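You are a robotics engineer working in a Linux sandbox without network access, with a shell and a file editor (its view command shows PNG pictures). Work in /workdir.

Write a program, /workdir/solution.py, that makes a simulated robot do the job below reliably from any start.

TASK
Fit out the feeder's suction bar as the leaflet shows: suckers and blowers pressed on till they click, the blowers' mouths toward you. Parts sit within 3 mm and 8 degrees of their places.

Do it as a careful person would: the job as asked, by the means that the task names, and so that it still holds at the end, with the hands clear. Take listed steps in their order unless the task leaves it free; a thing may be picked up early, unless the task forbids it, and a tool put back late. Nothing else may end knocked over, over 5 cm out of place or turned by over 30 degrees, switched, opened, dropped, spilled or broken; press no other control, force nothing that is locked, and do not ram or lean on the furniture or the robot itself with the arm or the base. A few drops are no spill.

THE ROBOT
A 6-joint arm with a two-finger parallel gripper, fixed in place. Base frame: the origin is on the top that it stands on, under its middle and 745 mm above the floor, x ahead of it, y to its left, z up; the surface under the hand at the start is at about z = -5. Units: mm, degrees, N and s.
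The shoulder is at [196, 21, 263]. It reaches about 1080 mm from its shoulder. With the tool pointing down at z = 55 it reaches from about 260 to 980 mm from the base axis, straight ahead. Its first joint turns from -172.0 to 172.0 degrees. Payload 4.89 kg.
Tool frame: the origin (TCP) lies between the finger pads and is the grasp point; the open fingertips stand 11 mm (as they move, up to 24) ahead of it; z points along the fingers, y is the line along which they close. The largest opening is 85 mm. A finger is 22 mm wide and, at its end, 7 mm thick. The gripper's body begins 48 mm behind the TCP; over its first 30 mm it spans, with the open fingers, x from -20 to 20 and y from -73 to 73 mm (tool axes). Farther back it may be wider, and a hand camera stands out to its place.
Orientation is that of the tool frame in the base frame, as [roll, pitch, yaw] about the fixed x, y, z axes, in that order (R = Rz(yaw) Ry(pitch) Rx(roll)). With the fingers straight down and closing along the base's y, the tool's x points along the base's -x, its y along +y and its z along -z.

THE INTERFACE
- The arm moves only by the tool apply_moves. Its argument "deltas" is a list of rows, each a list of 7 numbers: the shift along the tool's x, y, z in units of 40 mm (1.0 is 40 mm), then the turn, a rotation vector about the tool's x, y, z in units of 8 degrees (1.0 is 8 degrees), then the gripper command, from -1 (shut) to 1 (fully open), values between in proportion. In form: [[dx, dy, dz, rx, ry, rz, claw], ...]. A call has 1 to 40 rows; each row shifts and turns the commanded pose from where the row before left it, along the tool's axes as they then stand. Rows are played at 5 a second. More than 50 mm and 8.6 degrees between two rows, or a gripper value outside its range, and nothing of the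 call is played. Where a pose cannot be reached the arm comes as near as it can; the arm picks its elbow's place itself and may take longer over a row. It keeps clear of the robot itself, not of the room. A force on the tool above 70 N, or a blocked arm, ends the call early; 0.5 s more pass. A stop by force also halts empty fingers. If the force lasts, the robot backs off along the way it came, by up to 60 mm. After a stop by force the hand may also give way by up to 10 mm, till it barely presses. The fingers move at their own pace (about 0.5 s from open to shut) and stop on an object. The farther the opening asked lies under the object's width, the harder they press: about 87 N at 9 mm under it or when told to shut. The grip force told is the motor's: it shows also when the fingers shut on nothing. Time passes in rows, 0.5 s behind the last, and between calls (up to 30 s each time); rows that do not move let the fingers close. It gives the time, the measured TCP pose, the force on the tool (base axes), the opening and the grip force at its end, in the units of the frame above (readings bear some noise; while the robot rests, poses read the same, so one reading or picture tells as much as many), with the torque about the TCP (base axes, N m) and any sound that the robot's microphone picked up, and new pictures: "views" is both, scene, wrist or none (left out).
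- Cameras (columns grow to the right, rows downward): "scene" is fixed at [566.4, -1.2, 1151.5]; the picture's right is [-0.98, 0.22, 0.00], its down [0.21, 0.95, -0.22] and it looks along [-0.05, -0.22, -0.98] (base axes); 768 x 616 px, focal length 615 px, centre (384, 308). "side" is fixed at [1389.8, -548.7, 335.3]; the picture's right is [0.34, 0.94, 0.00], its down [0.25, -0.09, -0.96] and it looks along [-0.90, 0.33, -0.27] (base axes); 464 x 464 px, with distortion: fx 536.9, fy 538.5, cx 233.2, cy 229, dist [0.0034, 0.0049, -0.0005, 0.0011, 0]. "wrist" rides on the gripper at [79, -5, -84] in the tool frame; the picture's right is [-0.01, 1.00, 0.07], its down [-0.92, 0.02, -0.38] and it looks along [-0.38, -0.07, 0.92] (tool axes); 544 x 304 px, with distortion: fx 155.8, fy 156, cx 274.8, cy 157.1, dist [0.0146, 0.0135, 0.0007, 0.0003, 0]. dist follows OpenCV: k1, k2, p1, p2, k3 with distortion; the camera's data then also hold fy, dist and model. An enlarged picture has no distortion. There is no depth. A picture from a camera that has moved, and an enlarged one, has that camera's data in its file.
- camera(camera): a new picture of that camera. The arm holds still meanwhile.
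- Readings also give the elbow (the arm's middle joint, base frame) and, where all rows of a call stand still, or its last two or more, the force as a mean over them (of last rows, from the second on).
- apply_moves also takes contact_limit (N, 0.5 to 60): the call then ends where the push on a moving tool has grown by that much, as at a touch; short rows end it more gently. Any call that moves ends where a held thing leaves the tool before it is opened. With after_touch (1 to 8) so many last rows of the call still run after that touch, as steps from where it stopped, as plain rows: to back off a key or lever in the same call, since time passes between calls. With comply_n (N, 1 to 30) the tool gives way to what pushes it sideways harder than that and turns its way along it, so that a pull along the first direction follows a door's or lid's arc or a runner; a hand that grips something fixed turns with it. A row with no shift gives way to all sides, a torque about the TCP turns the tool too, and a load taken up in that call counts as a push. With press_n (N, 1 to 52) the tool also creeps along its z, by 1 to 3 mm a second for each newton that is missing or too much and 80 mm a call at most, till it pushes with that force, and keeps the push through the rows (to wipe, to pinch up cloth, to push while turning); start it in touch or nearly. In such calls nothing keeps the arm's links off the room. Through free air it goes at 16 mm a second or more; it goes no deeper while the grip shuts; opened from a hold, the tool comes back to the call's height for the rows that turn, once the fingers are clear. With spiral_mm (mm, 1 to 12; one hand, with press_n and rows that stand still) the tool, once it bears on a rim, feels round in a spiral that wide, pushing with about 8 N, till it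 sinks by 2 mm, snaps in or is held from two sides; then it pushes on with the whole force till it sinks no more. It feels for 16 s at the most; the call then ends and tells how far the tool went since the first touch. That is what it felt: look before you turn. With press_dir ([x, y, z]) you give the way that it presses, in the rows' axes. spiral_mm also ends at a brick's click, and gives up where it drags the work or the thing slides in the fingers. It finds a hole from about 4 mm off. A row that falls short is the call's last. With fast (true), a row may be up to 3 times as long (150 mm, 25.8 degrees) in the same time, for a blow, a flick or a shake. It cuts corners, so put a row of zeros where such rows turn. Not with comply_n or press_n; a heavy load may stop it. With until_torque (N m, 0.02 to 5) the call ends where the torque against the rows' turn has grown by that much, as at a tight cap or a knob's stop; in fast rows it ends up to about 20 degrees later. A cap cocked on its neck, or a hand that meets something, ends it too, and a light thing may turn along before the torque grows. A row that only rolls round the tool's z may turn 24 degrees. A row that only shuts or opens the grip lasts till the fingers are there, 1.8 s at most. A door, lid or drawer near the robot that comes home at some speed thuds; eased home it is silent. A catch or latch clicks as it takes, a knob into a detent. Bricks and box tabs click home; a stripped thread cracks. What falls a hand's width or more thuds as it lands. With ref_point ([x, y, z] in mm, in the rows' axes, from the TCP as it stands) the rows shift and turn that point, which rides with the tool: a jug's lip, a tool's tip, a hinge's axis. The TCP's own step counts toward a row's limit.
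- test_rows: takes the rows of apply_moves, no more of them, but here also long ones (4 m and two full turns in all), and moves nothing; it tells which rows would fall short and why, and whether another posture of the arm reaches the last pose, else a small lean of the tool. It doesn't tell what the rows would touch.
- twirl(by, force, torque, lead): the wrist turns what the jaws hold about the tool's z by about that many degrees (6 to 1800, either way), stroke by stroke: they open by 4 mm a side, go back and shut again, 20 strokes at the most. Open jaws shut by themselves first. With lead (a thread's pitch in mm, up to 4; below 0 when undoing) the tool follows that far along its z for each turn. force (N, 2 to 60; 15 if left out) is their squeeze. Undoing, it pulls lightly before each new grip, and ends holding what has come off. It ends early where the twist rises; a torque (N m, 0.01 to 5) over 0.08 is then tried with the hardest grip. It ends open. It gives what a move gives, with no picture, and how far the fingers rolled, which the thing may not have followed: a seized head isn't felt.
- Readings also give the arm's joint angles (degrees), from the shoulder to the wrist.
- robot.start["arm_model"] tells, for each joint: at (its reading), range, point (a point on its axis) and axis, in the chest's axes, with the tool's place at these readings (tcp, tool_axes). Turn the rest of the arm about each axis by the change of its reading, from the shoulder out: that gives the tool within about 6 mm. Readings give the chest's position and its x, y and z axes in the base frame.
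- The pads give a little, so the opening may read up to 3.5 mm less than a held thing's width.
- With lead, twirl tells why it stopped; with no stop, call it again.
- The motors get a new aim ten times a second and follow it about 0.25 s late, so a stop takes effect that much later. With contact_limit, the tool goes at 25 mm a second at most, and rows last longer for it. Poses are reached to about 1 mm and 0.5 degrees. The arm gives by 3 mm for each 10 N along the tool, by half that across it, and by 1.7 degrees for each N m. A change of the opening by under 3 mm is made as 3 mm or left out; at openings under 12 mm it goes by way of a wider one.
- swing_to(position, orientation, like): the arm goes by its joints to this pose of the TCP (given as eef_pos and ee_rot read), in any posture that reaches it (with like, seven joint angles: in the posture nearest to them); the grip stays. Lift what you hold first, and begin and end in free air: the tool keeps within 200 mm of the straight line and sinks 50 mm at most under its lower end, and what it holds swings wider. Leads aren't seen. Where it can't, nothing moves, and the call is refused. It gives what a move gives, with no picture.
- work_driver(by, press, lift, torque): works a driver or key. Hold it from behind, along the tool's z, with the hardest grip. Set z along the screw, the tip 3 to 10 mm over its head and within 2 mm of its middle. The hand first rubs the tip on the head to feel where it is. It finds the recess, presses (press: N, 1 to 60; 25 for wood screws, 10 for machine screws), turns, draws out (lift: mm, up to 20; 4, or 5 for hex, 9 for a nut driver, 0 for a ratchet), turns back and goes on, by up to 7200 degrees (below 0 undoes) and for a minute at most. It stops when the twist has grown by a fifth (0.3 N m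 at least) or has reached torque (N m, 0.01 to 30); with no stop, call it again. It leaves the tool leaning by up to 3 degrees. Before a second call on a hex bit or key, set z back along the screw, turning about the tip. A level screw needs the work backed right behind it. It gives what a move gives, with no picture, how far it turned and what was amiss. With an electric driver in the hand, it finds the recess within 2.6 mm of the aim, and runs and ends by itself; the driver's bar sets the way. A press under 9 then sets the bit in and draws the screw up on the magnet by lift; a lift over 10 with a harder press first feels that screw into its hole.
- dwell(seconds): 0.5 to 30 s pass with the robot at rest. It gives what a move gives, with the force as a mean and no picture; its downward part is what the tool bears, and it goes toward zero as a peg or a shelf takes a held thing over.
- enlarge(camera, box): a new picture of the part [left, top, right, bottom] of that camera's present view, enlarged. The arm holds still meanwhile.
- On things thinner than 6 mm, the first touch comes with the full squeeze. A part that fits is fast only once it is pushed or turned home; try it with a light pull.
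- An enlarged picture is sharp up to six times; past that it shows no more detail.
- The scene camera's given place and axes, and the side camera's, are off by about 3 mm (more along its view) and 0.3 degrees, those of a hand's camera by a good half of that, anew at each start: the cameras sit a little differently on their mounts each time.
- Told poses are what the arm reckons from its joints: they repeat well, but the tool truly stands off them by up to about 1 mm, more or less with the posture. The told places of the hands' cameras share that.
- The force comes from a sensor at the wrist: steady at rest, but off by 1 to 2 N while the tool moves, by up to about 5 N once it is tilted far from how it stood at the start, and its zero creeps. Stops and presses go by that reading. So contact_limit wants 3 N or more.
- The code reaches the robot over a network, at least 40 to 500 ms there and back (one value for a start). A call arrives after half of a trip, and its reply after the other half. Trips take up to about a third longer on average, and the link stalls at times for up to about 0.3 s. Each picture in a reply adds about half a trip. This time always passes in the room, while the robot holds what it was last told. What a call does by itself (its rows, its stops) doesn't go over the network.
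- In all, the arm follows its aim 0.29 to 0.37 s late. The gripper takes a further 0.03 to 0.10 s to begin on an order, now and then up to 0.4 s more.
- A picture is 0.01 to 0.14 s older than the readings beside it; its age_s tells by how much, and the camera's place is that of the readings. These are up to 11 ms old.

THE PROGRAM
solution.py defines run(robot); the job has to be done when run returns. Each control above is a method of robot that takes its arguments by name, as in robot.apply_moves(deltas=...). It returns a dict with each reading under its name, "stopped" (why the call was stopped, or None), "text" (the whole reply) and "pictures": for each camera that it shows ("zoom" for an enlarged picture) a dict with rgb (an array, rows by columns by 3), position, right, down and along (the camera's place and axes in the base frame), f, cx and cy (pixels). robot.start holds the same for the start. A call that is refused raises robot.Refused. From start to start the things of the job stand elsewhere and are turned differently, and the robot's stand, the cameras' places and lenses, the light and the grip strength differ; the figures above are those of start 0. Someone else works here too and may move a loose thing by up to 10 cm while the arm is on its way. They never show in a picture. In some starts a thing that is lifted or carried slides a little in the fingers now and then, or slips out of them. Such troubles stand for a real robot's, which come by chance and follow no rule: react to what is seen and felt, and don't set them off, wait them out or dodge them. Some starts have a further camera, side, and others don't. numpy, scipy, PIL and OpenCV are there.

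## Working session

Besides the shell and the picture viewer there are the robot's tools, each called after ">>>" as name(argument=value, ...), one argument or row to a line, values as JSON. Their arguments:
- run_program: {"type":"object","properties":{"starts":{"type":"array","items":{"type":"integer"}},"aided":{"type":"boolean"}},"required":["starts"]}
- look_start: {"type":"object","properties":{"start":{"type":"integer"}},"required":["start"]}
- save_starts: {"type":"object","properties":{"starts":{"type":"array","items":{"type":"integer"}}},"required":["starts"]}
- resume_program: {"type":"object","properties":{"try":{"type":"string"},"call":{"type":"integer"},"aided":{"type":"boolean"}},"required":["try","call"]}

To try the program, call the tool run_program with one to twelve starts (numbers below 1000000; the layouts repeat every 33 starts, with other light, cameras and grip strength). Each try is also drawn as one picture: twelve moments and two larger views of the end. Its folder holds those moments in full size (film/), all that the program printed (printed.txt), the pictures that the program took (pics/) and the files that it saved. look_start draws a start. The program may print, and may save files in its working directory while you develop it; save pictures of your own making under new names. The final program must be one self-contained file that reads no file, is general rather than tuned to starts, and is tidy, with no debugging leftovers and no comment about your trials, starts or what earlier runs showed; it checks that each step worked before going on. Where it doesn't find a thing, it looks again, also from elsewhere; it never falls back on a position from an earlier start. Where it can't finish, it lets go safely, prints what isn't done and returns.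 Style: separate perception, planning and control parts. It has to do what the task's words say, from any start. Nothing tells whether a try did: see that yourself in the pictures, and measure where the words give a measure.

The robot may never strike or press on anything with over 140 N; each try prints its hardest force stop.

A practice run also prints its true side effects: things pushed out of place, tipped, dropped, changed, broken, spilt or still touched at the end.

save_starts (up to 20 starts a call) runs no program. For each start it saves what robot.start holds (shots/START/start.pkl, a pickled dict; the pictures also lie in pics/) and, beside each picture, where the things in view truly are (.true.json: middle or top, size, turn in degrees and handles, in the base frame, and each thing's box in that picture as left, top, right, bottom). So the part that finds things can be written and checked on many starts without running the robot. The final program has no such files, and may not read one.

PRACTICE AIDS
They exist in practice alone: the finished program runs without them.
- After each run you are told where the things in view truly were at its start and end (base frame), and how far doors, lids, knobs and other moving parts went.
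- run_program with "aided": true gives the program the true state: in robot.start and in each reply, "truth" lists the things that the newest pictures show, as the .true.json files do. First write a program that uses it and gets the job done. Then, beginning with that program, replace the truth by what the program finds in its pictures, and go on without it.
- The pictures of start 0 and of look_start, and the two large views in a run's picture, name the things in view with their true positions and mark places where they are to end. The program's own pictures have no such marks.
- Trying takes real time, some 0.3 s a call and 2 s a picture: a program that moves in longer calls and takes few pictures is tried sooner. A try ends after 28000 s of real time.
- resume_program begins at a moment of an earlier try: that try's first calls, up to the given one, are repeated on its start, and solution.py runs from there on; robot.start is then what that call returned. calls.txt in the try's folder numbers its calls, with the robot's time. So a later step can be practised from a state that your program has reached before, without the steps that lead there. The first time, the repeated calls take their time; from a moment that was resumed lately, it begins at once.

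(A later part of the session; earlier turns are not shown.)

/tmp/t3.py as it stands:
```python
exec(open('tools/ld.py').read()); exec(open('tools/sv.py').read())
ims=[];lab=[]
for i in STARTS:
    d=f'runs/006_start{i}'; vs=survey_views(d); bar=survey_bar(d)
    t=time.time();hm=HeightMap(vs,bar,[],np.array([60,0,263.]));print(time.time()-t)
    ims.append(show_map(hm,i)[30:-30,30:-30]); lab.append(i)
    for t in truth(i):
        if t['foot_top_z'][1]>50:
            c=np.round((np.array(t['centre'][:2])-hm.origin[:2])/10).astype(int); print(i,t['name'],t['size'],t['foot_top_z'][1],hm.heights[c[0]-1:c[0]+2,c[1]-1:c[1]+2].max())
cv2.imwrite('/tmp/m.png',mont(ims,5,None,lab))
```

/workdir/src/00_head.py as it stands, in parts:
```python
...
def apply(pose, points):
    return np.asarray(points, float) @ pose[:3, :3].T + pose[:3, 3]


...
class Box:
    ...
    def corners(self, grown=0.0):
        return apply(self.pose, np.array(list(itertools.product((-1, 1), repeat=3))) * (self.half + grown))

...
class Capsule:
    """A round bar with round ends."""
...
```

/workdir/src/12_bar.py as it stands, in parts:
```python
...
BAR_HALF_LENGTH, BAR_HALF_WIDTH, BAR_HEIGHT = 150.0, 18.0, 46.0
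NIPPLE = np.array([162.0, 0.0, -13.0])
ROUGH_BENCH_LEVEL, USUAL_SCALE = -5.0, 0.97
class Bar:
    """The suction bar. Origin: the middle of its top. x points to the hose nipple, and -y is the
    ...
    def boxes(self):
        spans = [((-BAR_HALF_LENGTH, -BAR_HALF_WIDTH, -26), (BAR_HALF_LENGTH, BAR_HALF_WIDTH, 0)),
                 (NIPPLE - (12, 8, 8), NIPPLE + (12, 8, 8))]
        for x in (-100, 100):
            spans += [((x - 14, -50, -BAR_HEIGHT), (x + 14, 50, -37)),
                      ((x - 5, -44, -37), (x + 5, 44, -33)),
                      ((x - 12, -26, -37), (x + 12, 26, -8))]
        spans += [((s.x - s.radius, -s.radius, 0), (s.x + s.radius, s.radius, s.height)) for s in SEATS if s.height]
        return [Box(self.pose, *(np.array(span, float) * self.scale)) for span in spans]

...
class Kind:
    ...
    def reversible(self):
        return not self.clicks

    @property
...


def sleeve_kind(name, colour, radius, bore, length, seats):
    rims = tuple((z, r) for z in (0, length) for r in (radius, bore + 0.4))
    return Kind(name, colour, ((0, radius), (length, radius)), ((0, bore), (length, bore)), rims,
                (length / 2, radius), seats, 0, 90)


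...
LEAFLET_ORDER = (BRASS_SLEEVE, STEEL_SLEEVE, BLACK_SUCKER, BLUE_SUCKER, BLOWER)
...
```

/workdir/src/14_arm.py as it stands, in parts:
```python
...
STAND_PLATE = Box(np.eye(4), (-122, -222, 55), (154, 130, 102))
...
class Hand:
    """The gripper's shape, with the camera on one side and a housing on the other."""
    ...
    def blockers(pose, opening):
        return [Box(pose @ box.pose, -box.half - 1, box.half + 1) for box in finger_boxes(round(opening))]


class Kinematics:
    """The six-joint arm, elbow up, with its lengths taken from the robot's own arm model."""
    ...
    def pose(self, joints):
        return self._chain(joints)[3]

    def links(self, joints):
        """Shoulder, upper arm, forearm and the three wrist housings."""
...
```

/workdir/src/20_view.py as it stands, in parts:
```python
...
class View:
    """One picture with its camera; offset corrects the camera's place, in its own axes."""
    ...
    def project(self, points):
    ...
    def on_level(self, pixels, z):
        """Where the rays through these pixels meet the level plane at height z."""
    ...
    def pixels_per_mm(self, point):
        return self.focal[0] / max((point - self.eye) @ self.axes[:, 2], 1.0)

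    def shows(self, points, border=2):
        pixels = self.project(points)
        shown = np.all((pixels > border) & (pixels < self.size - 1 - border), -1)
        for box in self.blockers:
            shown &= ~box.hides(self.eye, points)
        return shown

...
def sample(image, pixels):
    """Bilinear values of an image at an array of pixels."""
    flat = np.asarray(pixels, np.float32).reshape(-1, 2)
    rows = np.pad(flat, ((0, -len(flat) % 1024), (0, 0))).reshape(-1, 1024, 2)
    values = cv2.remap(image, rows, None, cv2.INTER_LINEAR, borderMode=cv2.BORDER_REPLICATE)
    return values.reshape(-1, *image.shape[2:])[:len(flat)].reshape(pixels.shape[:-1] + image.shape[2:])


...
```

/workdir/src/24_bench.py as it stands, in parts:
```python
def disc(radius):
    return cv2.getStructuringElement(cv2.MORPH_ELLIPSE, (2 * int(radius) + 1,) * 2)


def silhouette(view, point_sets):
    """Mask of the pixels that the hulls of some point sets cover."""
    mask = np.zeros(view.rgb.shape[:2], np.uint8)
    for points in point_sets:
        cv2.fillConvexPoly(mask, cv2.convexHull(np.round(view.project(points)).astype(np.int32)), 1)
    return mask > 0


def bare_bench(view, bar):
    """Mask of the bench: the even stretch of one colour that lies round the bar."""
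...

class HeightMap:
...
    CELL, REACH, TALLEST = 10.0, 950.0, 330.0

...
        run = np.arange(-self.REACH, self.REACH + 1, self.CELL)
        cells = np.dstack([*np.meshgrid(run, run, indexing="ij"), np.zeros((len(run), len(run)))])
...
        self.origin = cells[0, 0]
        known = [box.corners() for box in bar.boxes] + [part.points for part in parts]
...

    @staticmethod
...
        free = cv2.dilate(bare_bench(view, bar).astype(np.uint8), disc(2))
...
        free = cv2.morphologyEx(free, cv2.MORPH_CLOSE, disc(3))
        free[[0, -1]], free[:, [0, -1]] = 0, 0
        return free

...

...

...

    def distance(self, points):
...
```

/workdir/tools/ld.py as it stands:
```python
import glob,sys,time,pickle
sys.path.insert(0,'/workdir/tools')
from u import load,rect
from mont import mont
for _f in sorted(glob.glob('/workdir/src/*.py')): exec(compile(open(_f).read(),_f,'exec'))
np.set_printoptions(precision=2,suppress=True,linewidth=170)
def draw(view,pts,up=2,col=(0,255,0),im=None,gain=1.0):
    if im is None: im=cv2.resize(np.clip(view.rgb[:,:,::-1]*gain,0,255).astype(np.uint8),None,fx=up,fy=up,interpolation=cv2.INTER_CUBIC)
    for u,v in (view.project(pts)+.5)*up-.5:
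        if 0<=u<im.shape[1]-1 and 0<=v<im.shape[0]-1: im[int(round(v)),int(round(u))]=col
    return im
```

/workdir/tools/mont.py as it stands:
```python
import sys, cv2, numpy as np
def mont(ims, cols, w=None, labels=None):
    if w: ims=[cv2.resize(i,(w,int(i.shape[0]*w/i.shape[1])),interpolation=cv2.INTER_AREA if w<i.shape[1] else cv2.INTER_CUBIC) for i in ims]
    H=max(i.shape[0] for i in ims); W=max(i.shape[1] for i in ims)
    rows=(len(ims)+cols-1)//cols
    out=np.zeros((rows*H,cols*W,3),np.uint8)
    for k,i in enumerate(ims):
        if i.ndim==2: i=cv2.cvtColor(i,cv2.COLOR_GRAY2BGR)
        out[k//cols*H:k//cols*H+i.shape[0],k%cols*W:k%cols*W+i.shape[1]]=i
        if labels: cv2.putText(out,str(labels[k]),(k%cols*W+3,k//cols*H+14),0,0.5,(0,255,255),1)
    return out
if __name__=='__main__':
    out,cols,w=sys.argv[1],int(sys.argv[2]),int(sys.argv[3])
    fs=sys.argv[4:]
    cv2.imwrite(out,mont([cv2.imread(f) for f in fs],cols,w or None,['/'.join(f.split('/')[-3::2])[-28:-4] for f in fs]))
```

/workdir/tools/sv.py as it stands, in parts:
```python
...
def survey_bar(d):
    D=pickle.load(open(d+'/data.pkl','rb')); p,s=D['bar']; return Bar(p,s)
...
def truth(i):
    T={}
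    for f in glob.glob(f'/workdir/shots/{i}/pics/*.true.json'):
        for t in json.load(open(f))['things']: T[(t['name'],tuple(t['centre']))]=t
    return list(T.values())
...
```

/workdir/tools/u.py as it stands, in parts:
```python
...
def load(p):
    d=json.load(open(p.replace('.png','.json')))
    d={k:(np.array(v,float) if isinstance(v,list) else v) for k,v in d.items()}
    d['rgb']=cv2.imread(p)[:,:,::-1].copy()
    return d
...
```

View /tmp/m.png

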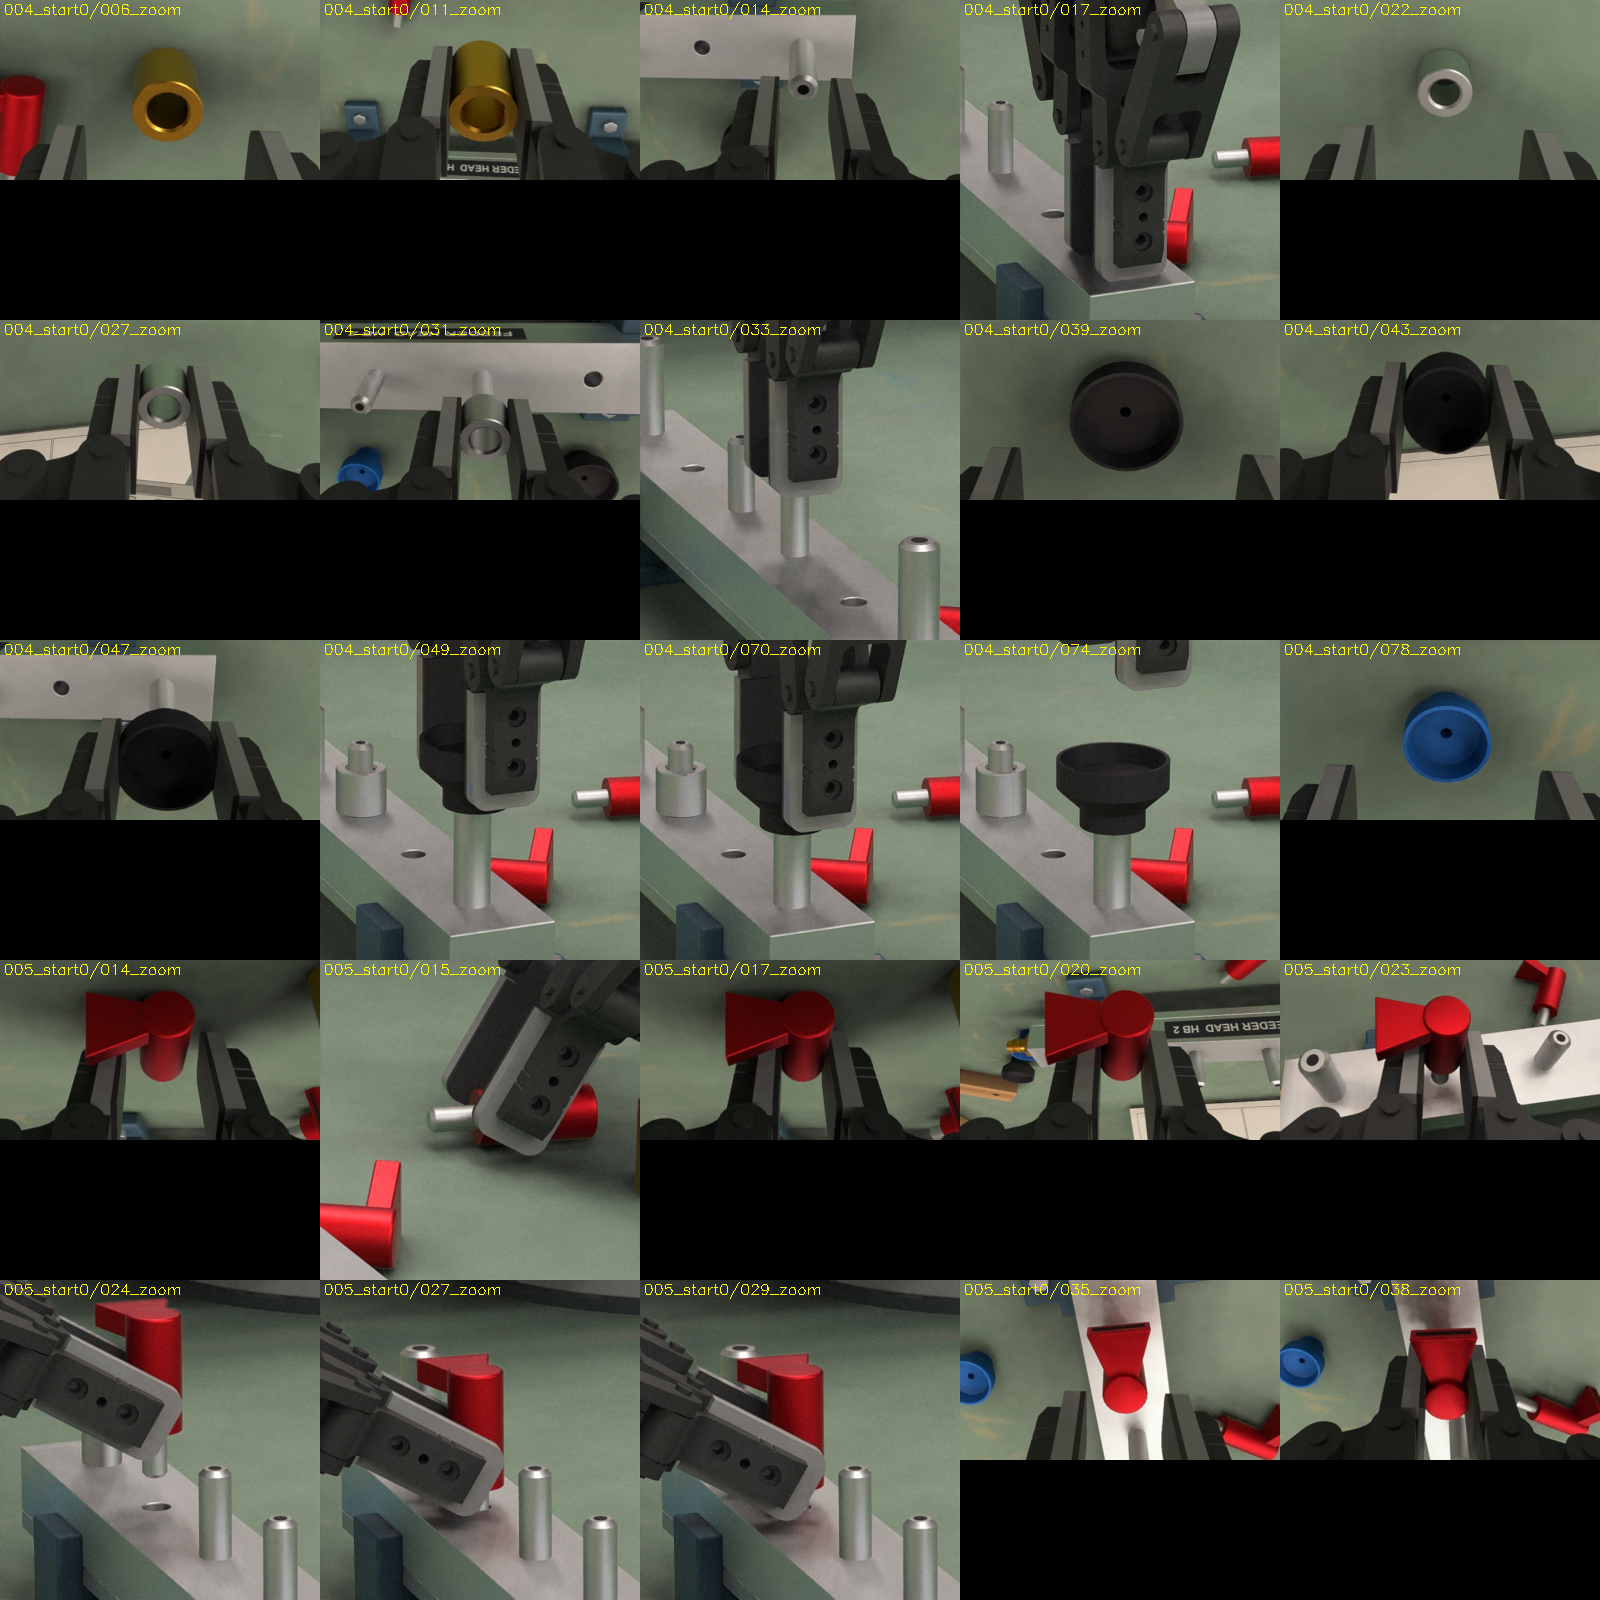

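```bash
cd /workdir && python3 - <<'E'
s=open('src/24_bench.py').read()
s=s[:s.index('class HeightMap')]+'''class HeightMap:
    """How high the other things on the bench may stand. A ray that ends on bare bench is free."""
    CELL, REACH, TALLEST = 10.0, 950.0, 330.0

    def __init__(self, views, bar, parts, root):
        run = np.arange(-self.REACH, self.REACH + 1, self.CELL)
        cells = np.dstack([*np.meshgrid(run, run, indexing="ij"), np.zeros((len(run), len(run)))])
        cells += (*bar.centre[:2], bar.bench_level + self.CELL / 2)
        self.origin = cells[0, 0]
        known = [box.corners() for box in bar.boxes] + [part.points for part in parts]
        self.heights = self._carve(cells, views, [self._free_pixels(view, bar, known) for view in views])
        by_shoulder = np.linalg.norm((cells - root)[..., :2], axis=2) < 250
        self.heights[by_shoulder] = np.minimum(self.heights[by_shoulder], root[2] - 90)
        self.heights[STAND_PLATE.distance(cells * (1, 1, 0) + Z * STAND_PLATE.pose[2, 3]) < 25] = 0
        solid = np.arange(0, self.TALLEST + 120, self.CELL) < self.heights[..., None]
        outside, inside = ndimage.distance_transform_edt(~solid), ndimage.distance_transform_edt(solid)
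        self.field = np.where(solid, 0.5 - inside, outside - 0.5) * self.CELL

    @staticmethod
    def _free_pixels(view, bar, known):
        free = cv2.dilate(bare_bench(view, bar).astype(np.uint8), disc(2))
        free |= cv2.dilate(silhouette(view, known).astype(np.uint8), disc(5)) & cv2.dilate(free, disc(16))
        free = cv2.morphologyEx(free, cv2.MORPH_CLOSE, disc(3))
        free[[0, -1]], free[:, [0, -1]] = 0, 0
        return free

    def _carve(self, cells, views, masks):
        levels = np.arange(0, self.TALLEST, self.CELL)

        def votes(images):
            return np.array([sum(sample(image, view.project(cells + Z * level)) for view, image in zip(views, images))
                             for level in levels])

        free = votes(masks) > 0
        heights = np.where(free.any(0), free.argmax(0) * self.CELL, self.TALLEST)
        # What hides bare bench from several places is there, even if the bench shows beneath it.
        bare, hiding = np.uint8(heights == 0), []
        for view, mask in zip(views, masks):
            ground = view.on_level(np.dstack(np.meshgrid(*map(np.arange, view.size))), self.origin[2])
            hidden = sample(bare, (ground - self.origin)[..., 1::-1] / self.CELL) & (mask == 0)
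            hidden[hidden > 0] = view.shows(ground[hidden > 0])
            hiding.append(cv2.morphologyEx(hidden, cv2.MORPH_OPEN, disc(3)))
        eyes = np.array([view.eye for view in views])
        shares = [1 / np.sum(np.linalg.norm(eyes - eye, axis=1) < 60) for eye in eyes]
        seen = (votes([np.float32(image * share) for image, share in zip(hiding, shares)]) > 2.1) & ~free
        return np.maximum(heights, (seen * (levels + self.CELL)[:, None, None]).max(0))

    def distance(self, points):
        return ndimage.map_coordinates(self.field, ((points - self.origin) / self.CELL).T, order=1, mode="nearest")


'''
open('src/24_bench.py','w').write(s)
E
cat > src/26_parts.py <<'E'
def colour_masks(view, bench):
    """Pixels of each part colour, judged against the colour of the bench around them."""
    rgb, weight = cv2.GaussianBlur(view.rgb.astype(np.float32), (0, 0), 0.6), np.float32(bench)[..., None]
    ground = ((cv2.blur(rgb * weight, (61, 61)) + 0.01 * np.median(rgb[bench], 0))
              / (cv2.blur(weight, (61, 61))[..., None] + 0.01))
    red, green, blue = np.moveaxis(np.log((rgb + 8) / (ground + 8)), 2, 0)
    light, neutral = (red + green + blue) / 3, (np.abs(blue - red) < 0.35) & (red - green < 0.5)
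    return {"red": red - green > 0.85,
            "brass": (green - blue > 0.3) & (red - blue > 0.6) & (red - green < 0.75),
            "blue": (blue - red > 0.6) & (blue > -0.3),
            "black": neutral & (light < -0.4),
            "steel": neutral & (np.abs(light) > 0.2)}


def sightings(view, bar, known):
    """Blobs on the bench that may be parts not yet known: (kind, pixel), the likeliest first."""
    bench = bare_bench(view, bar)
    if not bench.any():
        return []
    explained = silhouette(view, [box.corners(2) for box in bar.boxes] + [part.points for part in known])
    explained = cv2.dilate(np.uint8(explained), disc(1)) > 0
    masks, found = colour_masks(view, bench), []
    for kind in sorted(LEAFLET_ORDER, key=lambda kind: kind.colour == "steel"):
        mask = np.uint8(masks[kind.colour] & ~explained)
        mask = cv2.morphologyEx(cv2.morphologyEx(mask, cv2.MORPH_CLOSE, disc(2)), cv2.MORPH_OPEN, disc(1))
        count, labels, stats, middles = cv2.connectedComponentsWithStats(mask)
        for label in range(1, count):
            spot = view.on_level(middles[label], bar.bench_level + 12)
            density = view.pixels_per_mm(spot)
            size = stats[label, cv2.CC_STAT_AREA] / density ** 2 / kind.footprint
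            if 0.15 < size < 4 and stats[label, 2:4].max() / density < 80 and view.shows(spot):
                around = cv2.dilate(np.uint8(labels == label), disc(10)) > 0
                if np.mean((bench | explained)[around & (labels != label)]) > 0.2:
                    found.append((abs(np.log(size)), kind, middles[label]))
                    explained |= cv2.dilate(np.uint8(labels == label), disc(3)) > 0
    return [entry[1:] for entry in sorted(found, key=lambda entry: entry[0])]


E
python3 - <<'E'
s=open('/workdir/src/12_bar.py').read()
s=s.replace('''        return not self.clicks

''','''        return not self.clicks

    @property
    def footprint(self):
        """Roughly the area that it covers on the bench."""
        return np.pi * self.grip[1] ** 2 * (4 if self.has_mouth else 1.2)

''',1)
open('/workdir/src/12_bar.py','w').write(s)
E
cat >> tools/sv.py <<'E'
def survey_views(d):
    D=pickle.load(open(d+'/data.pkl','rb')); i=int(d.split('start')[1]); k=Kinematics(pickle.load(open(f'/workdir/shots/{i}/start.pkl','rb')))
    vs=[]
    for f,(p,q,o) in zip(sorted(glob.glob(d+'/pics/*scene.png'))[2:],D['log']): vs.append(View(load(f),blockers=Hand.blockers(p,o)+k.links(q)+[Capsule(apply(p,-Z*120),apply(p,(79,0,-84)),50)]))
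    for f,(p,q,o) in zip(sorted(glob.glob(d+'/pics/*wrist.png'))[1:],D['log']): vs.append(View(load(f),blockers=Hand.blockers(p,o)))
    return vs
E
sed -i 's/HeightMap(vs,bar,\[\]); /HeightMap(vs,bar,[],np.array([60,0,263.]));print(time.time()-t)/' /tmp/t3.py; python3 /tmp/t3.py
cat > /tmp/t4.py <<'E'
exec(open('tools/ld.py').read()); exec(open('tools/sv.py').read())
bars=pickle.load(open('/tmp/bars.pkl','rb'))
def ev(i,v,bar,tag):
    T=[t for t in truth(i) if any(t['name']==k.name for k in LEAFLET_ORDER)]
    S=[(k,v.on_level(p,bar.bench_level+12)) for k,p in sightings(v,bar,[])]
    hit=lambda k,p,t:k.name==t['name'] and np.linalg.norm(p[:2]-t['centre'][:2])<18
    print(i,tag,len(S),'MISS',[(t['name'].split()[-2],t['centre'][:2]) for t in T if v.shows(np.array(t['centre'])) and not any(hit(k,p,t) for k,p in S)],'FALSE',[(n,k.colour,*p[:2].round().tolist()) for n,(k,p) in enumerate(S) if not any(hit(k,p,t) for t in T)])
for i in range(20):
    if i in (4,16): continue
    s=pickle.load(open(f'shots/{i}/start.pkl','rb')); k=Kinematics(s); q=np.array(s['joint angles'])[k.MOVING]; p=k.pose(q)
    ev(i,View(s['pictures']['scene'],blockers=k.links(q)+Hand.blockers(p,85)+[Capsule(apply(p,-Z*120),apply(p,(79,0,-84)),50)]),Bar(*bars[i]),'scene')
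for i in (0,6,7,16):
    d=f'runs/006_start{i}'
    for v in survey_views(d)[5:8]: ev(i,v,survey_bar(d),'wrist')
E
python3 /tmp/t4.py
```

```text
2.8226869106292725
0 feeder spares pack [161.0, 116.0, 60.0] 55.0 140.0
2.319092273712158
1 leaflet [390.0, 179.0, 246.0] 238.0 330.0
1 drier bottle [80.0, 80.0, 221.0] 214.0 330.0
2.5219030380249023
2 leaflet [437.0, 200.0, 276.0] 272.0 330.0
2.3493611812591553
2.544182538986206
5 leaflet [390.0, 179.0, 247.0] 239.0 330.0
2.385296583175659
6 steel pile corner [120.0, 94.0, 270.0] 267.0 330.0
2.5274038314819336
7 leaflet [393.0, 180.0, 248.0] 246.0 330.0
2.3793184757232666
10 tall can with yellow ink [114.0, 114.0, 152.0] 143.0 300.0
2.2077748775482178
12 leaflet [408.0, 187.0, 258.0] 249.0 330.0
12 drier bottle [80.0, 80.0, 221.0] 213.0 260.0
2.67283296585083
16 leaflet [425.0, 195.0, 269.0] 263.0 330.0
0 scene 24 MISS [('brass', [531.0, -80.0]), ('red', [541.0, -192.0]), ('red', [471.0, -104.0])] FALSE [(0, 'steel', 1180.0, -204.0), (6, 'steel', 598.0, -219.0), (9, 'steel', 657.0, -221.0), (10, 'steel', 1177.0, -162.0), (11, 'steel', 1180.0, -239.0), (12, 'steel', 1197.0, -439.0), (13, 'steel', 459.0, -95.0), (14, 'steel', 462.0, -225.0), (15, 'steel', 527.0, -203.0), (16, 'steel', 1056.0, -717.0), (17, 'brass', 362.0, -256.0), (18, 'steel', 408.0, -224.0), (19, 'steel', 379.0, -289.0), (20, 'steel', 364.0, -275.0), (21, 'steel', 596.0, -326.0), (22, 'steel', 468.0, -118.0), (23, 'steel', 465.0, -74.0)]
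1 scene 30 MISS [('brass', [414.0, -93.0]), ('black', [137.0, 280.0])] FALSE [(5, 'steel', -91.0, 583.0), (6, 'black', 748.0, -454.0), (8, 'steel', -123.0, 551.0), (9, 'steel', -178.0, 482.0), (11, 'steel', -52.0, 620.0), (12, 'steel', -29.0, 647.0), (13, 'steel', -291.0, 349.0), (14, 'steel', -153.0, 510.0), (15, 'steel', 411.0, -99.0), (16, 'steel', -203.0, 450.0), (17, 'steel', 724.0, 357.0), (18, 'steel', 710.0, 199.0), (19, 'brass', 453.0, -39.0), (20, 'steel', 653.0, 167.0), (21, 'steel', 673.0, -45.0), (22, 'steel', 439.0, 9.0), (23, 'steel', 249.0, 99.0), (24, 'steel', 580.0, -88.0), (25, 'steel', 503.0, -231.0), (26, 'steel', 347.0, -68.0), (27, 'steel', 13.0, 381.0), (28, 'steel', 393.0, 648.0), (29, 'steel', 406.0, 636.0)]
2 scene 14 MISS [('red', [282.0, -358.0]), ('red', [294.0, -276.0])] FALSE [(3, 'steel', -29.0, -415.0), (7, 'steel', 339.0, -536.0), (10, 'steel', 480.0, -672.0), (11, 'steel', 297.0, -361.0), (12, 'steel', 184.0, -428.0), (13, 'steel', 221.0, -455.0)]
3 scene 18 MISS [('black', [479.0, -174.0])] FALSE [(1, 'steel', 347.0, -77.0), (7, 'steel', 484.0, 24.0), (9, 'steel', 659.0, 66.0), (12, 'steel', 752.0, 121.0), (13, 'steel', 512.0, 395.0), (14, 'steel', 491.0, 385.0), (15, 'steel', 737.0, 103.0), (16, 'brass', 380.0, -35.0), (17, 'steel', 297.0, -152.0)]
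5 scene 19 MISS [('red', [604.0, -438.0])] FALSE [(0, 'steel', 375.0, -348.0), (4, 'steel', 344.0, -692.0), (6, 'steel', 419.0, -352.0), (10, 'steel', 512.0, -374.0), (11, 'steel', 942.0, -827.0), (13, 'steel', 609.0, -372.0), (14, 'steel', 675.0, -240.0), (16, 'steel', 323.0, -334.0), (17, 'steel', 564.0, -386.0), (18, 'steel', 674.0, -218.0)]
6 scene 20 MISS [('steel', [331.0, -198.0]), ('steel', [232.0, 148.0]), ('red', [475.0, -182.0])] FALSE [(1, 'steel', 504.0, -187.0), (2, 'steel', 683.0, 206.0), (3, 'steel', 486.0, 34.0), (9, 'steel', 485.0, -178.0), (11, 'steel', 809.0, 165.0), (12, 'steel', 437.0, -221.0), (13, 'steel', 941.0, 217.0), (14, 'steel', 454.0, 25.0), (15, 'steel', 460.0, -182.0), (16, 'steel', 410.0, -99.0), (17, 'brass', 440.0, 33.0), (18, 'black', 337.0, -198.0), (19, 'black', 237.0, 147.0)]
7 scene 19 MISS [('black', [169.0, -41.0]), ('red', [497.0, -351.0])] FALSE [(7, 'steel', 828.0, -676.0), (8, 'steel', 34.0, -547.0), (10, 'steel', 387.0, -457.0), (11, 'steel', 347.0, -269.0), (12, 'steel', 315.0, -340.0), (13, 'steel', 479.0, -351.0), (14, 'steel', 367.0, -450.0), (15, 'steel', 875.0, -692.0), (16, 'brass', 460.0, -524.0), (17, 'steel', 295.0, -297.0), (18, 'steel', 491.0, -332.0)]
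8 scene 22 MISS [] FALSE [(2, 'steel', 544.0, -408.0), (9, 'steel', 302.0, -334.0), (12, 'steel', 593.0, -983.0), (13, 'steel', -157.0, -420.0), (14, 'steel', 512.0, -923.0), (15, 'steel', 492.0, -467.0), (16, 'steel', 235.0, -137.0), (17, 'brass', 507.0, -448.0), (18, 'steel', 263.0, -301.0), (19, 'steel', 628.0, -371.0), (20, 'steel', 671.0, -534.0), (21, 'steel', 421.0, -419.0)]
9 scene 25 MISS [('brass', [103.0, 708.0]), ('steel', [391.0, 289.0]), ('red', [99.0, 935.0]), ('red', [-153.0, 732.0])] FALSE [(0, 'steel', 315.0, 369.0), (1, 'steel', 151.0, 386.0), (8, 'steel', 495.0, 182.0), (9, 'steel', 85.0, 661.0), (10, 'steel', 88.0, 696.0), (11, 'steel', -268.0, 639.0), (12, 'steel', 133.0, 475.0), (13, 'steel', -154.0, 726.0), (14, 'steel', 149.0, 414.0), (15, 'steel', 92.0, 612.0), (16, 'steel', 99.0, 923.0), (17, 'steel', 555.0, 141.0), (18, 'brass', 189.0, 382.0), (19, 'steel', 253.0, 400.0), (20, 'steel', 98.0, 718.0), (21, 'steel', 16.0, 441.0), (22, 'steel', 529.0, 159.0), (23, 'black', 389.0, 293.0), (24, 'steel', -163.0, 752.0)]
10 scene 21 MISS [('steel', [134.0, -232.0]), ('red', [492.0, -481.0])] FALSE [(3, 'steel', 301.0, -385.0), (4, 'steel', 531.0, -695.0), (10, 'steel', 332.0, -513.0), (11, 'steel', 250.0, -224.0), (12, 'steel', 482.0, -483.0), (13, 'steel', 400.0, -711.0), (14, 'steel', 344.0, -571.0), (15, 'steel', 292.0, -328.0), (16, 'brass', 382.0, -603.0), (17, 'steel', 440.0, -597.0), (18, 'steel', 369.0, -603.0), (19, 'steel', 190.0, -338.0), (20, 'steel', 427.0, -711.0)]
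11 scene 21 MISS [('steel', [370.0, -147.0]), ('red', [549.0, -204.0])] FALSE [(0, 'steel', 488.0, -222.0), (4, 'steel', 463.0, -134.0), (5, 'steel', 1159.0, 198.0), (7, 'steel', 652.0, -144.0), (9, 'red', 548.0, -226.0), (11, 'steel', 1168.0, 16.0), (12, 'brass', 362.0, -196.0), (13, 'steel', 719.0, -239.0), (14, 'black', 465.0, -153.0), (15, 'steel', 525.0, -217.0), (16, 'steel', 575.0, -212.0), (17, 'steel', 535.0, -318.0), (18, 'steel', 807.0, -93.0), (19, 'black', 558.0, -216.0), (20, 'steel', 1171.0, -21.0)]
12 scene 17 MISS [('red', [845.0, 41.0]), ('red', [593.0, 8.0])] FALSE [(1, 'steel', 529.0, -112.0), (4, 'steel', 598.0, -1.0), (5, 'steel', 846.0, 20.0), (8, 'steel', 630.0, -87.0), (10, 'steel', 791.0, 72.0), (13, 'steel', 467.0, -127.0), (14, 'steel', 1255.0, -164.0), (15, 'steel', 692.0, -72.0), (16, 'steel', 616.0, 5.0)]
13 scene 24 MISS [('brass', [281.0, -412.0]), ('brass', [466.0, -395.0]), ('red', [132.0, -353.0]), ('red', [-118.0, -407.0])] FALSE [(1, 'steel', -128.0, -385.0), (4, 'steel', 155.0, -384.0), (5, 'steel', 137.0, -368.0), (6, 'steel', 292.0, -500.0), (7, 'steel', 507.0, -708.0), (10, 'steel', 121.0, -347.0), (12, 'steel', 334.0, -540.0), (13, 'steel', 444.0, -385.0), (14, 'steel', 190.0, -420.0), (15, 'steel', -111.0, -412.0), (16, 'steel', 148.0, -349.0), (17, 'steel', -136.0, -401.0), (18, 'steel', 259.0, -404.0), (19, 'steel', 172.0, -479.0), (20, 'steel', 259.0, -552.0), (21, 'steel', 315.0, -596.0), (22, 'steel', 350.0, -573.0), (23, 'steel', 119.0, -433.0)]
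14 scene 19 MISS [] FALSE [(0, 'steel', 154.0, 361.0), (6, 'steel', 457.0, -330.0), (7, 'steel', 409.0, -83.0), (9, 'steel', 572.0, 280.0), (11, 'steel', 373.0, 564.0), (12, 'steel', 611.0, 313.0), (13, 'steel', 496.0, 208.0), (14, 'steel', 756.0, 404.0), (15, 'steel', 754.0, 379.0), (16, 'steel', 472.0, 214.0), (17, 'steel', 506.0, 131.0), (18, 'steel', 781.0, 384.0)]
15 scene 17 MISS [('red', [387.0, 29.0]), ('red', [731.0, -154.0])] FALSE [(2, 'steel', 600.0, -201.0), (7, 'steel', 513.0, -141.0), (10, 'steel', 929.0, -35.0), (11, 'steel', 457.0, -103.0), (12, 'steel', 1083.0, 74.0), (13, 'steel', 393.0, 260.0), (14, 'steel', 616.0, -278.0), (15, 'brass', 703.0, -235.0), (16, 'steel', 439.0, -77.0)]
17 scene 15 MISS [('brass', [352.0, -317.0]), ('black', [498.0, -335.0]), ('red', [214.0, -287.0]), ('blue', [479.0, -221.0]), ('red', [543.0, -154.0])] FALSE [(4, 'steel', 889.0, 88.0), (6, 'steel', 538.0, -145.0), (7, 'steel', 390.0, -236.0), (8, 'steel', 555.0, -247.0), (9, 'black', 120.0, 91.0), (10, 'steel', 339.0, -306.0), (11, 'steel', 629.0, -252.0), (12, 'steel', 709.0, -250.0), (13, 'steel', 361.0, -308.0), (14, 'steel', 454.0, -230.0)]
18 scene 15 MISS [('brass', [407.0, -292.0]), ('blue', [251.0, -218.0]), ('red', [474.0, 112.0]), ('red', [355.0, 18.0])] FALSE [(1, 'steel', 264.0, -203.0), (5, 'steel', 448.0, 24.0), (6, 'steel', 598.0, 30.0), (8, 'steel', 390.0, -207.0), (10, 'steel', 507.0, 55.0), (11, 'steel', 696.0, 200.0), (12, 'steel', 652.0, 142.0), (13, 'steel', 431.0, -13.0), (14, 'brass', 436.0, -26.0)]
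19 scene 28 MISS [] FALSE [(2, 'steel', 610.0, -140.0), (7, 'steel', 923.0, 255.0), (10, 'steel', 959.0, -122.0), (13, 'steel', 664.0, -138.0), (14, 'steel', 470.0, -147.0), (15, 'steel', 842.0, -109.0), (16, 'brass', 379.0, -203.0), (17, 'steel', 752.0, -58.0), (18, 'steel', 513.0, -157.0), (19, 'steel', 310.0, -308.0), (20, 'steel', 1291.0, -318.0), (21, 'black', 1241.0, -292.0), (22, 'steel', 421.0, -167.0), (23, 'steel', 552.0, -253.0), (24, 'steel', 500.0, -136.0), (25, 'steel', 290.0, -295.0), (26, 'steel', 936.0, 246.0), (27, 'steel', 554.0, -154.0)]
0 wrist 19 MISS [('steel', [798.0, -338.0]), ('steel', [934.0, -396.0])] FALSE [(0, 'steel', 393.0, -290.0), (5, 'steel', 871.0, 211.0), (7, 'steel', 466.0, -286.0), (8, 'blue', 1086.0, 35.0), (10, 'steel', 441.0, -724.0), (11, 'steel', 856.0, 134.0), (13, 'black', 1077.0, -0.0), (14, 'steel', 366.0, -270.0), (15, 'steel', 540.0, -216.0), (16, 'steel', 476.0, 119.0), (17, 'steel', 596.0, -220.0), (18, 'steel', 534.0, -180.0)]
0 wrist 21 MISS [('steel', [798.0, -338.0])] FALSE [(0, 'steel', 661.0, -284.0), (4, 'steel', 475.0, -288.0), (5, 'blue', 825.0, 11.0), (6, 'steel', 908.0, -23.0), (7, 'steel', 1012.0, 222.0), (8, 'steel', 659.0, -215.0), (10, 'steel', 551.0, -213.0), (11, 'steel', 511.0, -337.0), (12, 'steel', 650.0, -311.0), (13, 'steel', 996.0, 142.0), (14, 'steel', 604.0, -219.0), (15, 'steel', 535.0, -185.0), (16, 'steel', 1186.0, -47.0), (17, 'steel', 606.0, -284.0), (19, 'steel', 617.0, -308.0), (20, 'black', 461.0, -287.0)]
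0 wrist 16 MISS [] FALSE [(2, 'steel', 959.0, -92.0), (3, 'steel', 661.0, -215.0), (5, 'steel', 464.0, -222.0), (8, 'steel', 288.0, -386.0), (10, 'steel', 405.0, -721.0), (13, 'steel', 354.0, -723.0), (14, 'steel', 254.0, -365.0), (15, 'steel', 1069.0, -124.0)]
6 wrist 8 MISS [] FALSE [(2, 'steel', 450.0, 76.0), (4, 'steel', 466.0, -80.0), (5, 'steel', 641.0, 243.0), (6, 'brass', 446.0, 27.0), (7, 'black', 492.0, -169.0)]
6 wrist 7 MISS [] FALSE [(0, 'steel', 601.0, 210.0), (1, 'steel', 641.0, 245.0), (2, 'steel', 633.0, 811.0), (6, 'steel', 810.0, 526.0)]
6 wrist 9 MISS [] FALSE [(0, 'steel', 453.0, 73.0), (3, 'steel', 644.0, 244.0), (5, 'steel', 782.0, 542.0), (7, 'steel', 247.0, 361.0), (8, 'brass', 448.0, 25.0)]
7 wrist 15 MISS [] FALSE [(0, 'steel', 396.0, -371.0), (3, 'steel', 431.0, -423.0), (5, 'steel', 370.0, -322.0), (9, 'steel', 316.0, -246.0), (11, 'steel', 355.0, -266.0), (12, 'steel', 618.0, -525.0), (13, 'steel', 311.0, -341.0), (14, 'black', 339.0, -270.0)]
7 wrist 14 MISS [] FALSE [(3, 'steel', 426.0, -418.0), (4, 'steel', 399.0, -379.0), (8, 'steel', 319.0, -249.0), (9, 'steel', 378.0, -342.0), (12, 'steel', 365.0, -318.0), (13, 'steel', 339.0, -272.0)]
7 wrist 11 MISS [] FALSE [(5, 'steel', 320.0, -343.0), (7, 'steel', 375.0, -441.0), (8, 'steel', 801.0, -661.0), (9, 'steel', 295.0, -300.0), (10, 'steel', 354.0, -265.0)]
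16 wrist 17 MISS [] FALSE [(0, 'steel', 198.0, 417.0), (2, 'steel', 203.0, 362.0), (5, 'steel', -18.0, 748.0), (7, 'steel', 315.0, 121.0), (10, 'steel', 14.0, 785.0), (14, 'steel', 174.0, 319.0), (15, 'steel', 151.0, 292.0), (16, 'steel', 117.0, 519.0)]
16 wrist 14 MISS [('steel', [208.0, 681.0]), ('brass', [161.0, 774.0])] FALSE [(0, 'steel', -379.0, 986.0), (3, 'steel', 80.0, 552.0), (6, 'steel', -146.0, 927.0), (7, 'steel', -19.0, 754.0), (8, 'steel', 119.0, 537.0), (9, 'steel', 113.0, 596.0), (10, 'steel', -343.0, 691.0), (11, 'steel', 11.0, 791.0), (12, 'steel', -139.0, 900.0), (13, 'steel', 153.0, 763.0)]
16 wrist 9 MISS [('steel', [28.0, 496.0])] FALSE [(2, 'steel', 152.0, 297.0), (7, 'steel', 147.0, 356.0), (8, 'steel', 115.0, 598.0)]
```

View /tmp/m.png

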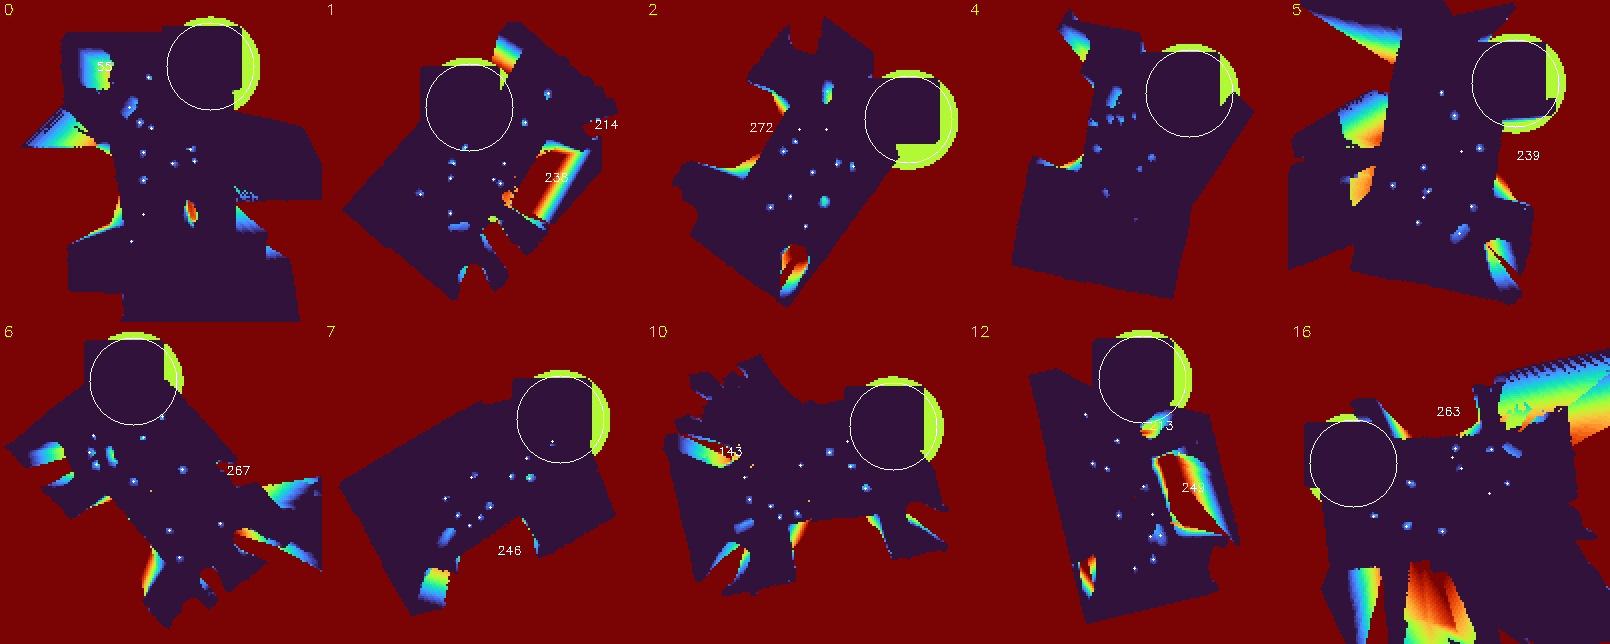

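```bash
cd /workdir && python3 - <<'E'
s=open('/workdir/src/12_bar.py').read()
a=s.index("    @property\n    def footprint"); b=s.index("def sleeve_kind")
s=s[:a]+'''    @property
    def spread(self):
        """Roughly the radius that it covers on the bench."""
        return self.grip[1] * (2 if self.has_mouth else 1)


'''+s[b:]
s=s.replace("NIPPLE = np.array([162.0, 0.0, -13.0])","NIPPLE = np.array([165.0, 0.0, -13.0])").replace("(NIPPLE - (12, 8, 8), NIPPLE + (12, 8, 8))","(NIPPLE - (15, 8, 8), NIPPLE + (15, 8, 8))")
open('/workdir/src/12_bar.py','w').write(s)
s=open('/workdir/src/24_bench.py').read()
s=s.replace('''> 2.1) & ~free
''','''> 2.1) & ~free
        seen = ndimage.binary_opening(seen, np.ones((2, 2, 2)))
''')
open('/workdir/src/24_bench.py','w').write(s)
E
cat > src/26_parts.py <<'E'
def ramp(values, low, high):
    return np.clip((values - low) / (high - low), 0, 1)


def colour_evidence(view, bench_colour):
    """For each part colour, how much each pixel looks like it, judged against the bench's colour."""
    rgb = cv2.GaussianBlur(view.rgb.astype(np.float32), (0, 0), 0.6)
    red, green, blue = np.moveaxis(np.log((rgb + 8) / np.float32(bench_colour + 8)), 2, 0)
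    evidence = {"red": ramp(red - green, 0.6, 1.0), "blue": ramp(blue - red, 0.4, 0.8)}
    evidence["brass"] = (ramp(green - blue, 0.1, 0.45) * ramp(red - blue, 0.35, 0.7)
                         * (1 - cv2.dilate(evidence["red"], disc(3))))
    neutral = 1 - cv2.dilate(np.max(list(evidence.values()), 0), disc(2))
    xx, _, yy = view.gradients
    evidence["black"] = neutral * ramp(-(red + green + blue) / 3, 0.35, 0.65)
    evidence["steel"] = neutral * ramp(np.sqrt(xx + yy), 0.03, 0.15)
    return evidence


class Overview:
    """A whole picture laid flat on the bench, in which spots of the parts' colours are sought."""
    CELL, REACH = 2.0, 760.0

    def __init__(self, view, bar, bench):
        self.view, self.bar = view, bar
        run = np.arange(-self.REACH, self.REACH, self.CELL)
        self.spots = np.dstack([*np.meshgrid(run, run), np.zeros((len(run), len(run)))])
        self.spots += (*bar.centre[:2], bar.bench_level + 14)
        self.pixels = view.project(self.spots)
        self.colour = np.median(view.rgb[bench], 0)
        weight = np.float32(bench)
        local_colour = ((cv2.blur(view.rgb * weight[..., None], (61, 61)) + 0.01 * self.colour)
                        / (cv2.blur(weight, (61, 61))[..., None] + 0.01))
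        self.evidence = colour_evidence(view, local_colour)
        in_picture = np.all((self.pixels > 0) & (self.pixels < view.size - 1), -1)
        self.on_bench = in_picture & (cv2.blur(sample(weight, self.pixels), (45, 45)) > 0.1)

    def sightings(self, kind, known, most=4):
        """Places that may hold a part of this kind besides the known ones, the likeliest first."""
        shapes = [box.corners(2) for box in self.bar.boxes] + [part.points for part in known]
        unexplained = 1 - cv2.dilate(np.uint8(silhouette(self.view, shapes)), disc(2))
        evidence = sample(np.float32(self.evidence[kind.colour] * unexplained), self.pixels)
        radius = np.hypot(*np.mgrid[-25:26, -25:26]) * self.CELL
        middle, ring = radius < kind.spread, (radius > 1.4 * kind.spread + 8) & (radius < 1.4 * kind.spread + 18)
        response = cv2.filter2D(evidence, -1, middle / middle.sum() - 1.5 * ring / ring.sum()) * self.on_bench
        peaks = (response > 0.1) & (response == cv2.dilate(response, np.ones((21, 21))))
        spots = self.spots[peaks][np.argsort(-response[peaks])]
        return spots[self.view.shows(spots)][:most] if len(spots) else spots


E
cat > /tmp/t4.py <<'E'
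exec(open('tools/ld.py').read()); exec(open('tools/sv.py').read())
bars=pickle.load(open('/tmp/bars.pkl','rb'))
def ev(i,v,bar,tag):
    o=Overview(v,bar,bare_bench(v,bar)); out=[]
    for k in LEAFLET_ORDER:
        T=[np.array(t['centre']) for t in truth(i) if t['name']==k.name and v.shows(np.array(t['centre']))]
        S=o.sightings(k,[],6)
        out.append('%s %d:%-6s'%(k.colour,len(T),''.join('#' if any(np.linalg.norm((p-t)[:2])<20 for t in T) else '.' for p in S)))
    print('%2d'%i,tag,*out)
for i in range(20):
    if i in (4,16): continue
    s=pickle.load(open(f'shots/{i}/start.pkl','rb')); k=Kinematics(s); q=np.array(s['joint angles'])[k.MOVING]; p=k.pose(q)
    ev(i,View(s['pictures']['scene'],blockers=k.links(q)+Hand.blockers(p,85)+[Capsule(apply(p,-Z*120),apply(p,(79,0,-84)),50)]),Bar(*bars[i]),'scene')
for i in (0,1,6,7,16):
    d=f'runs/006_start{i}'
    for v in survey_views(d)[5:8]: ev(i,v,survey_bar(d),'wrist')
E
python3 /tmp/t4.py
```

```text
 0 scene brass 2:##.... steel 2:##.... black 2:##.... blue 2:##..   red 2:##    
 1 scene brass 2:#...#. steel 1:#..... black 2:#..... blue 2:##.... red 2:##    
 2 scene brass 2:##.    steel 2:##.... black 2:##.... blue 2:##..   red 2:##    
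 3 scene brass 2:##.... steel 2:##.... black 2:##.... blue 2:##.    red 2:##    
 5 scene brass 2:##     steel 2:##.... black 2:##.... blue 2:##.    red 2:##    
 6 scene brass 2:##.... steel 2:##.... black 2:##.... blue 2:##     red 2:##    
 7 scene brass 2:##.... steel 2:##.... black 2:##.... blue 2:##.    red 2:##    
 8 scene brass 2:##.... steel 2:#..... black 2:##.... blue 2:##.    red 2:##    
 9 scene brass 2:#..... steel 2:##.... black 2:##.... blue 2:##.    red 2:##    
10 scene brass 2:##.... steel 2:##.... black 2:##.... blue 2:##     red 2:##    
11 scene brass 2:##.... steel 1:#..... black 2:##.... blue 1:#      red 2:#.    
12 scene brass 2:##     steel 2:##.... black 2:##..   blue 2:##..   red 2:##    
13 scene brass 2:##..   steel 2:##.... black 2:##.... blue 2:##     red 2:##    
14 scene brass 2:##     steel 1:#..... black 1:#....  blue 1:#      red 2:##    
15 scene brass 2:##.... steel 2:##.... black 2:##.... blue 2:##...  red 2:##    
17 scene brass 2:##...  steel 2:##.... black 2:##.... blue 2:##...  red 2:##    
18 scene brass 2:##.... steel 2:##.... black 2:##.... blue 2:##.    red 2:##    
19 scene brass 2:##.... steel 2:##.... black 2:##...  blue 2:##.... red 2:##    
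 0 wrist brass 1:#....  steel 2:...... black 2:##...  blue 2:##.... red 2:##    
 0 wrist brass 1:#      steel 2:...... black 1:#..    blue 1:#..    red 1:#     
 0 wrist brass 1:#...   steel 1:#..... black 2:##.    blue 2:##.    red 2:##    
 1 wrist brass 2:#..    steel 2:##.... black 0:..     blue 2:##     red 2:##    
 1 wrist brass 1:#..    steel 2:##.... black 2:##.... blue 1:#      red 0:      
 1 wrist brass 2:##..   steel 2:##.... black 0:...    blue 2:##     red 2:##    
 6 wrist brass 0:...    steel 0:...... black 2:##..   blue 1:#      red 0:      
 6 wrist brass 1:#...   steel 0:...... black 0:..     blue 2:##     red 0:      
 6 wrist brass 0:.      steel 0:...... black 2:##.    blue 2:##     red 0:      
 7 wrist brass 2:##...  steel 1:#..... black 0:.      blue 2:##     red 2:##    
 7 wrist brass 0:....   steel 2:##.... black 1:#      blue 2:##     red 2:##    
 7 wrist brass 2:##.... steel 1:#..... black 0:..     blue 1:#      red 2:##    
16 wrist brass 1:#....  steel 2:##.... black 2:##.... blue 2:##.    red 2:##    
16 wrist brass 1:..#..  steel 2:#..... black 0:.      blue 2:##.    red 1:#     
16 wrist brass 1:#      steel 2:#..... black 1:#      blue 1:#      red 2:##    
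```

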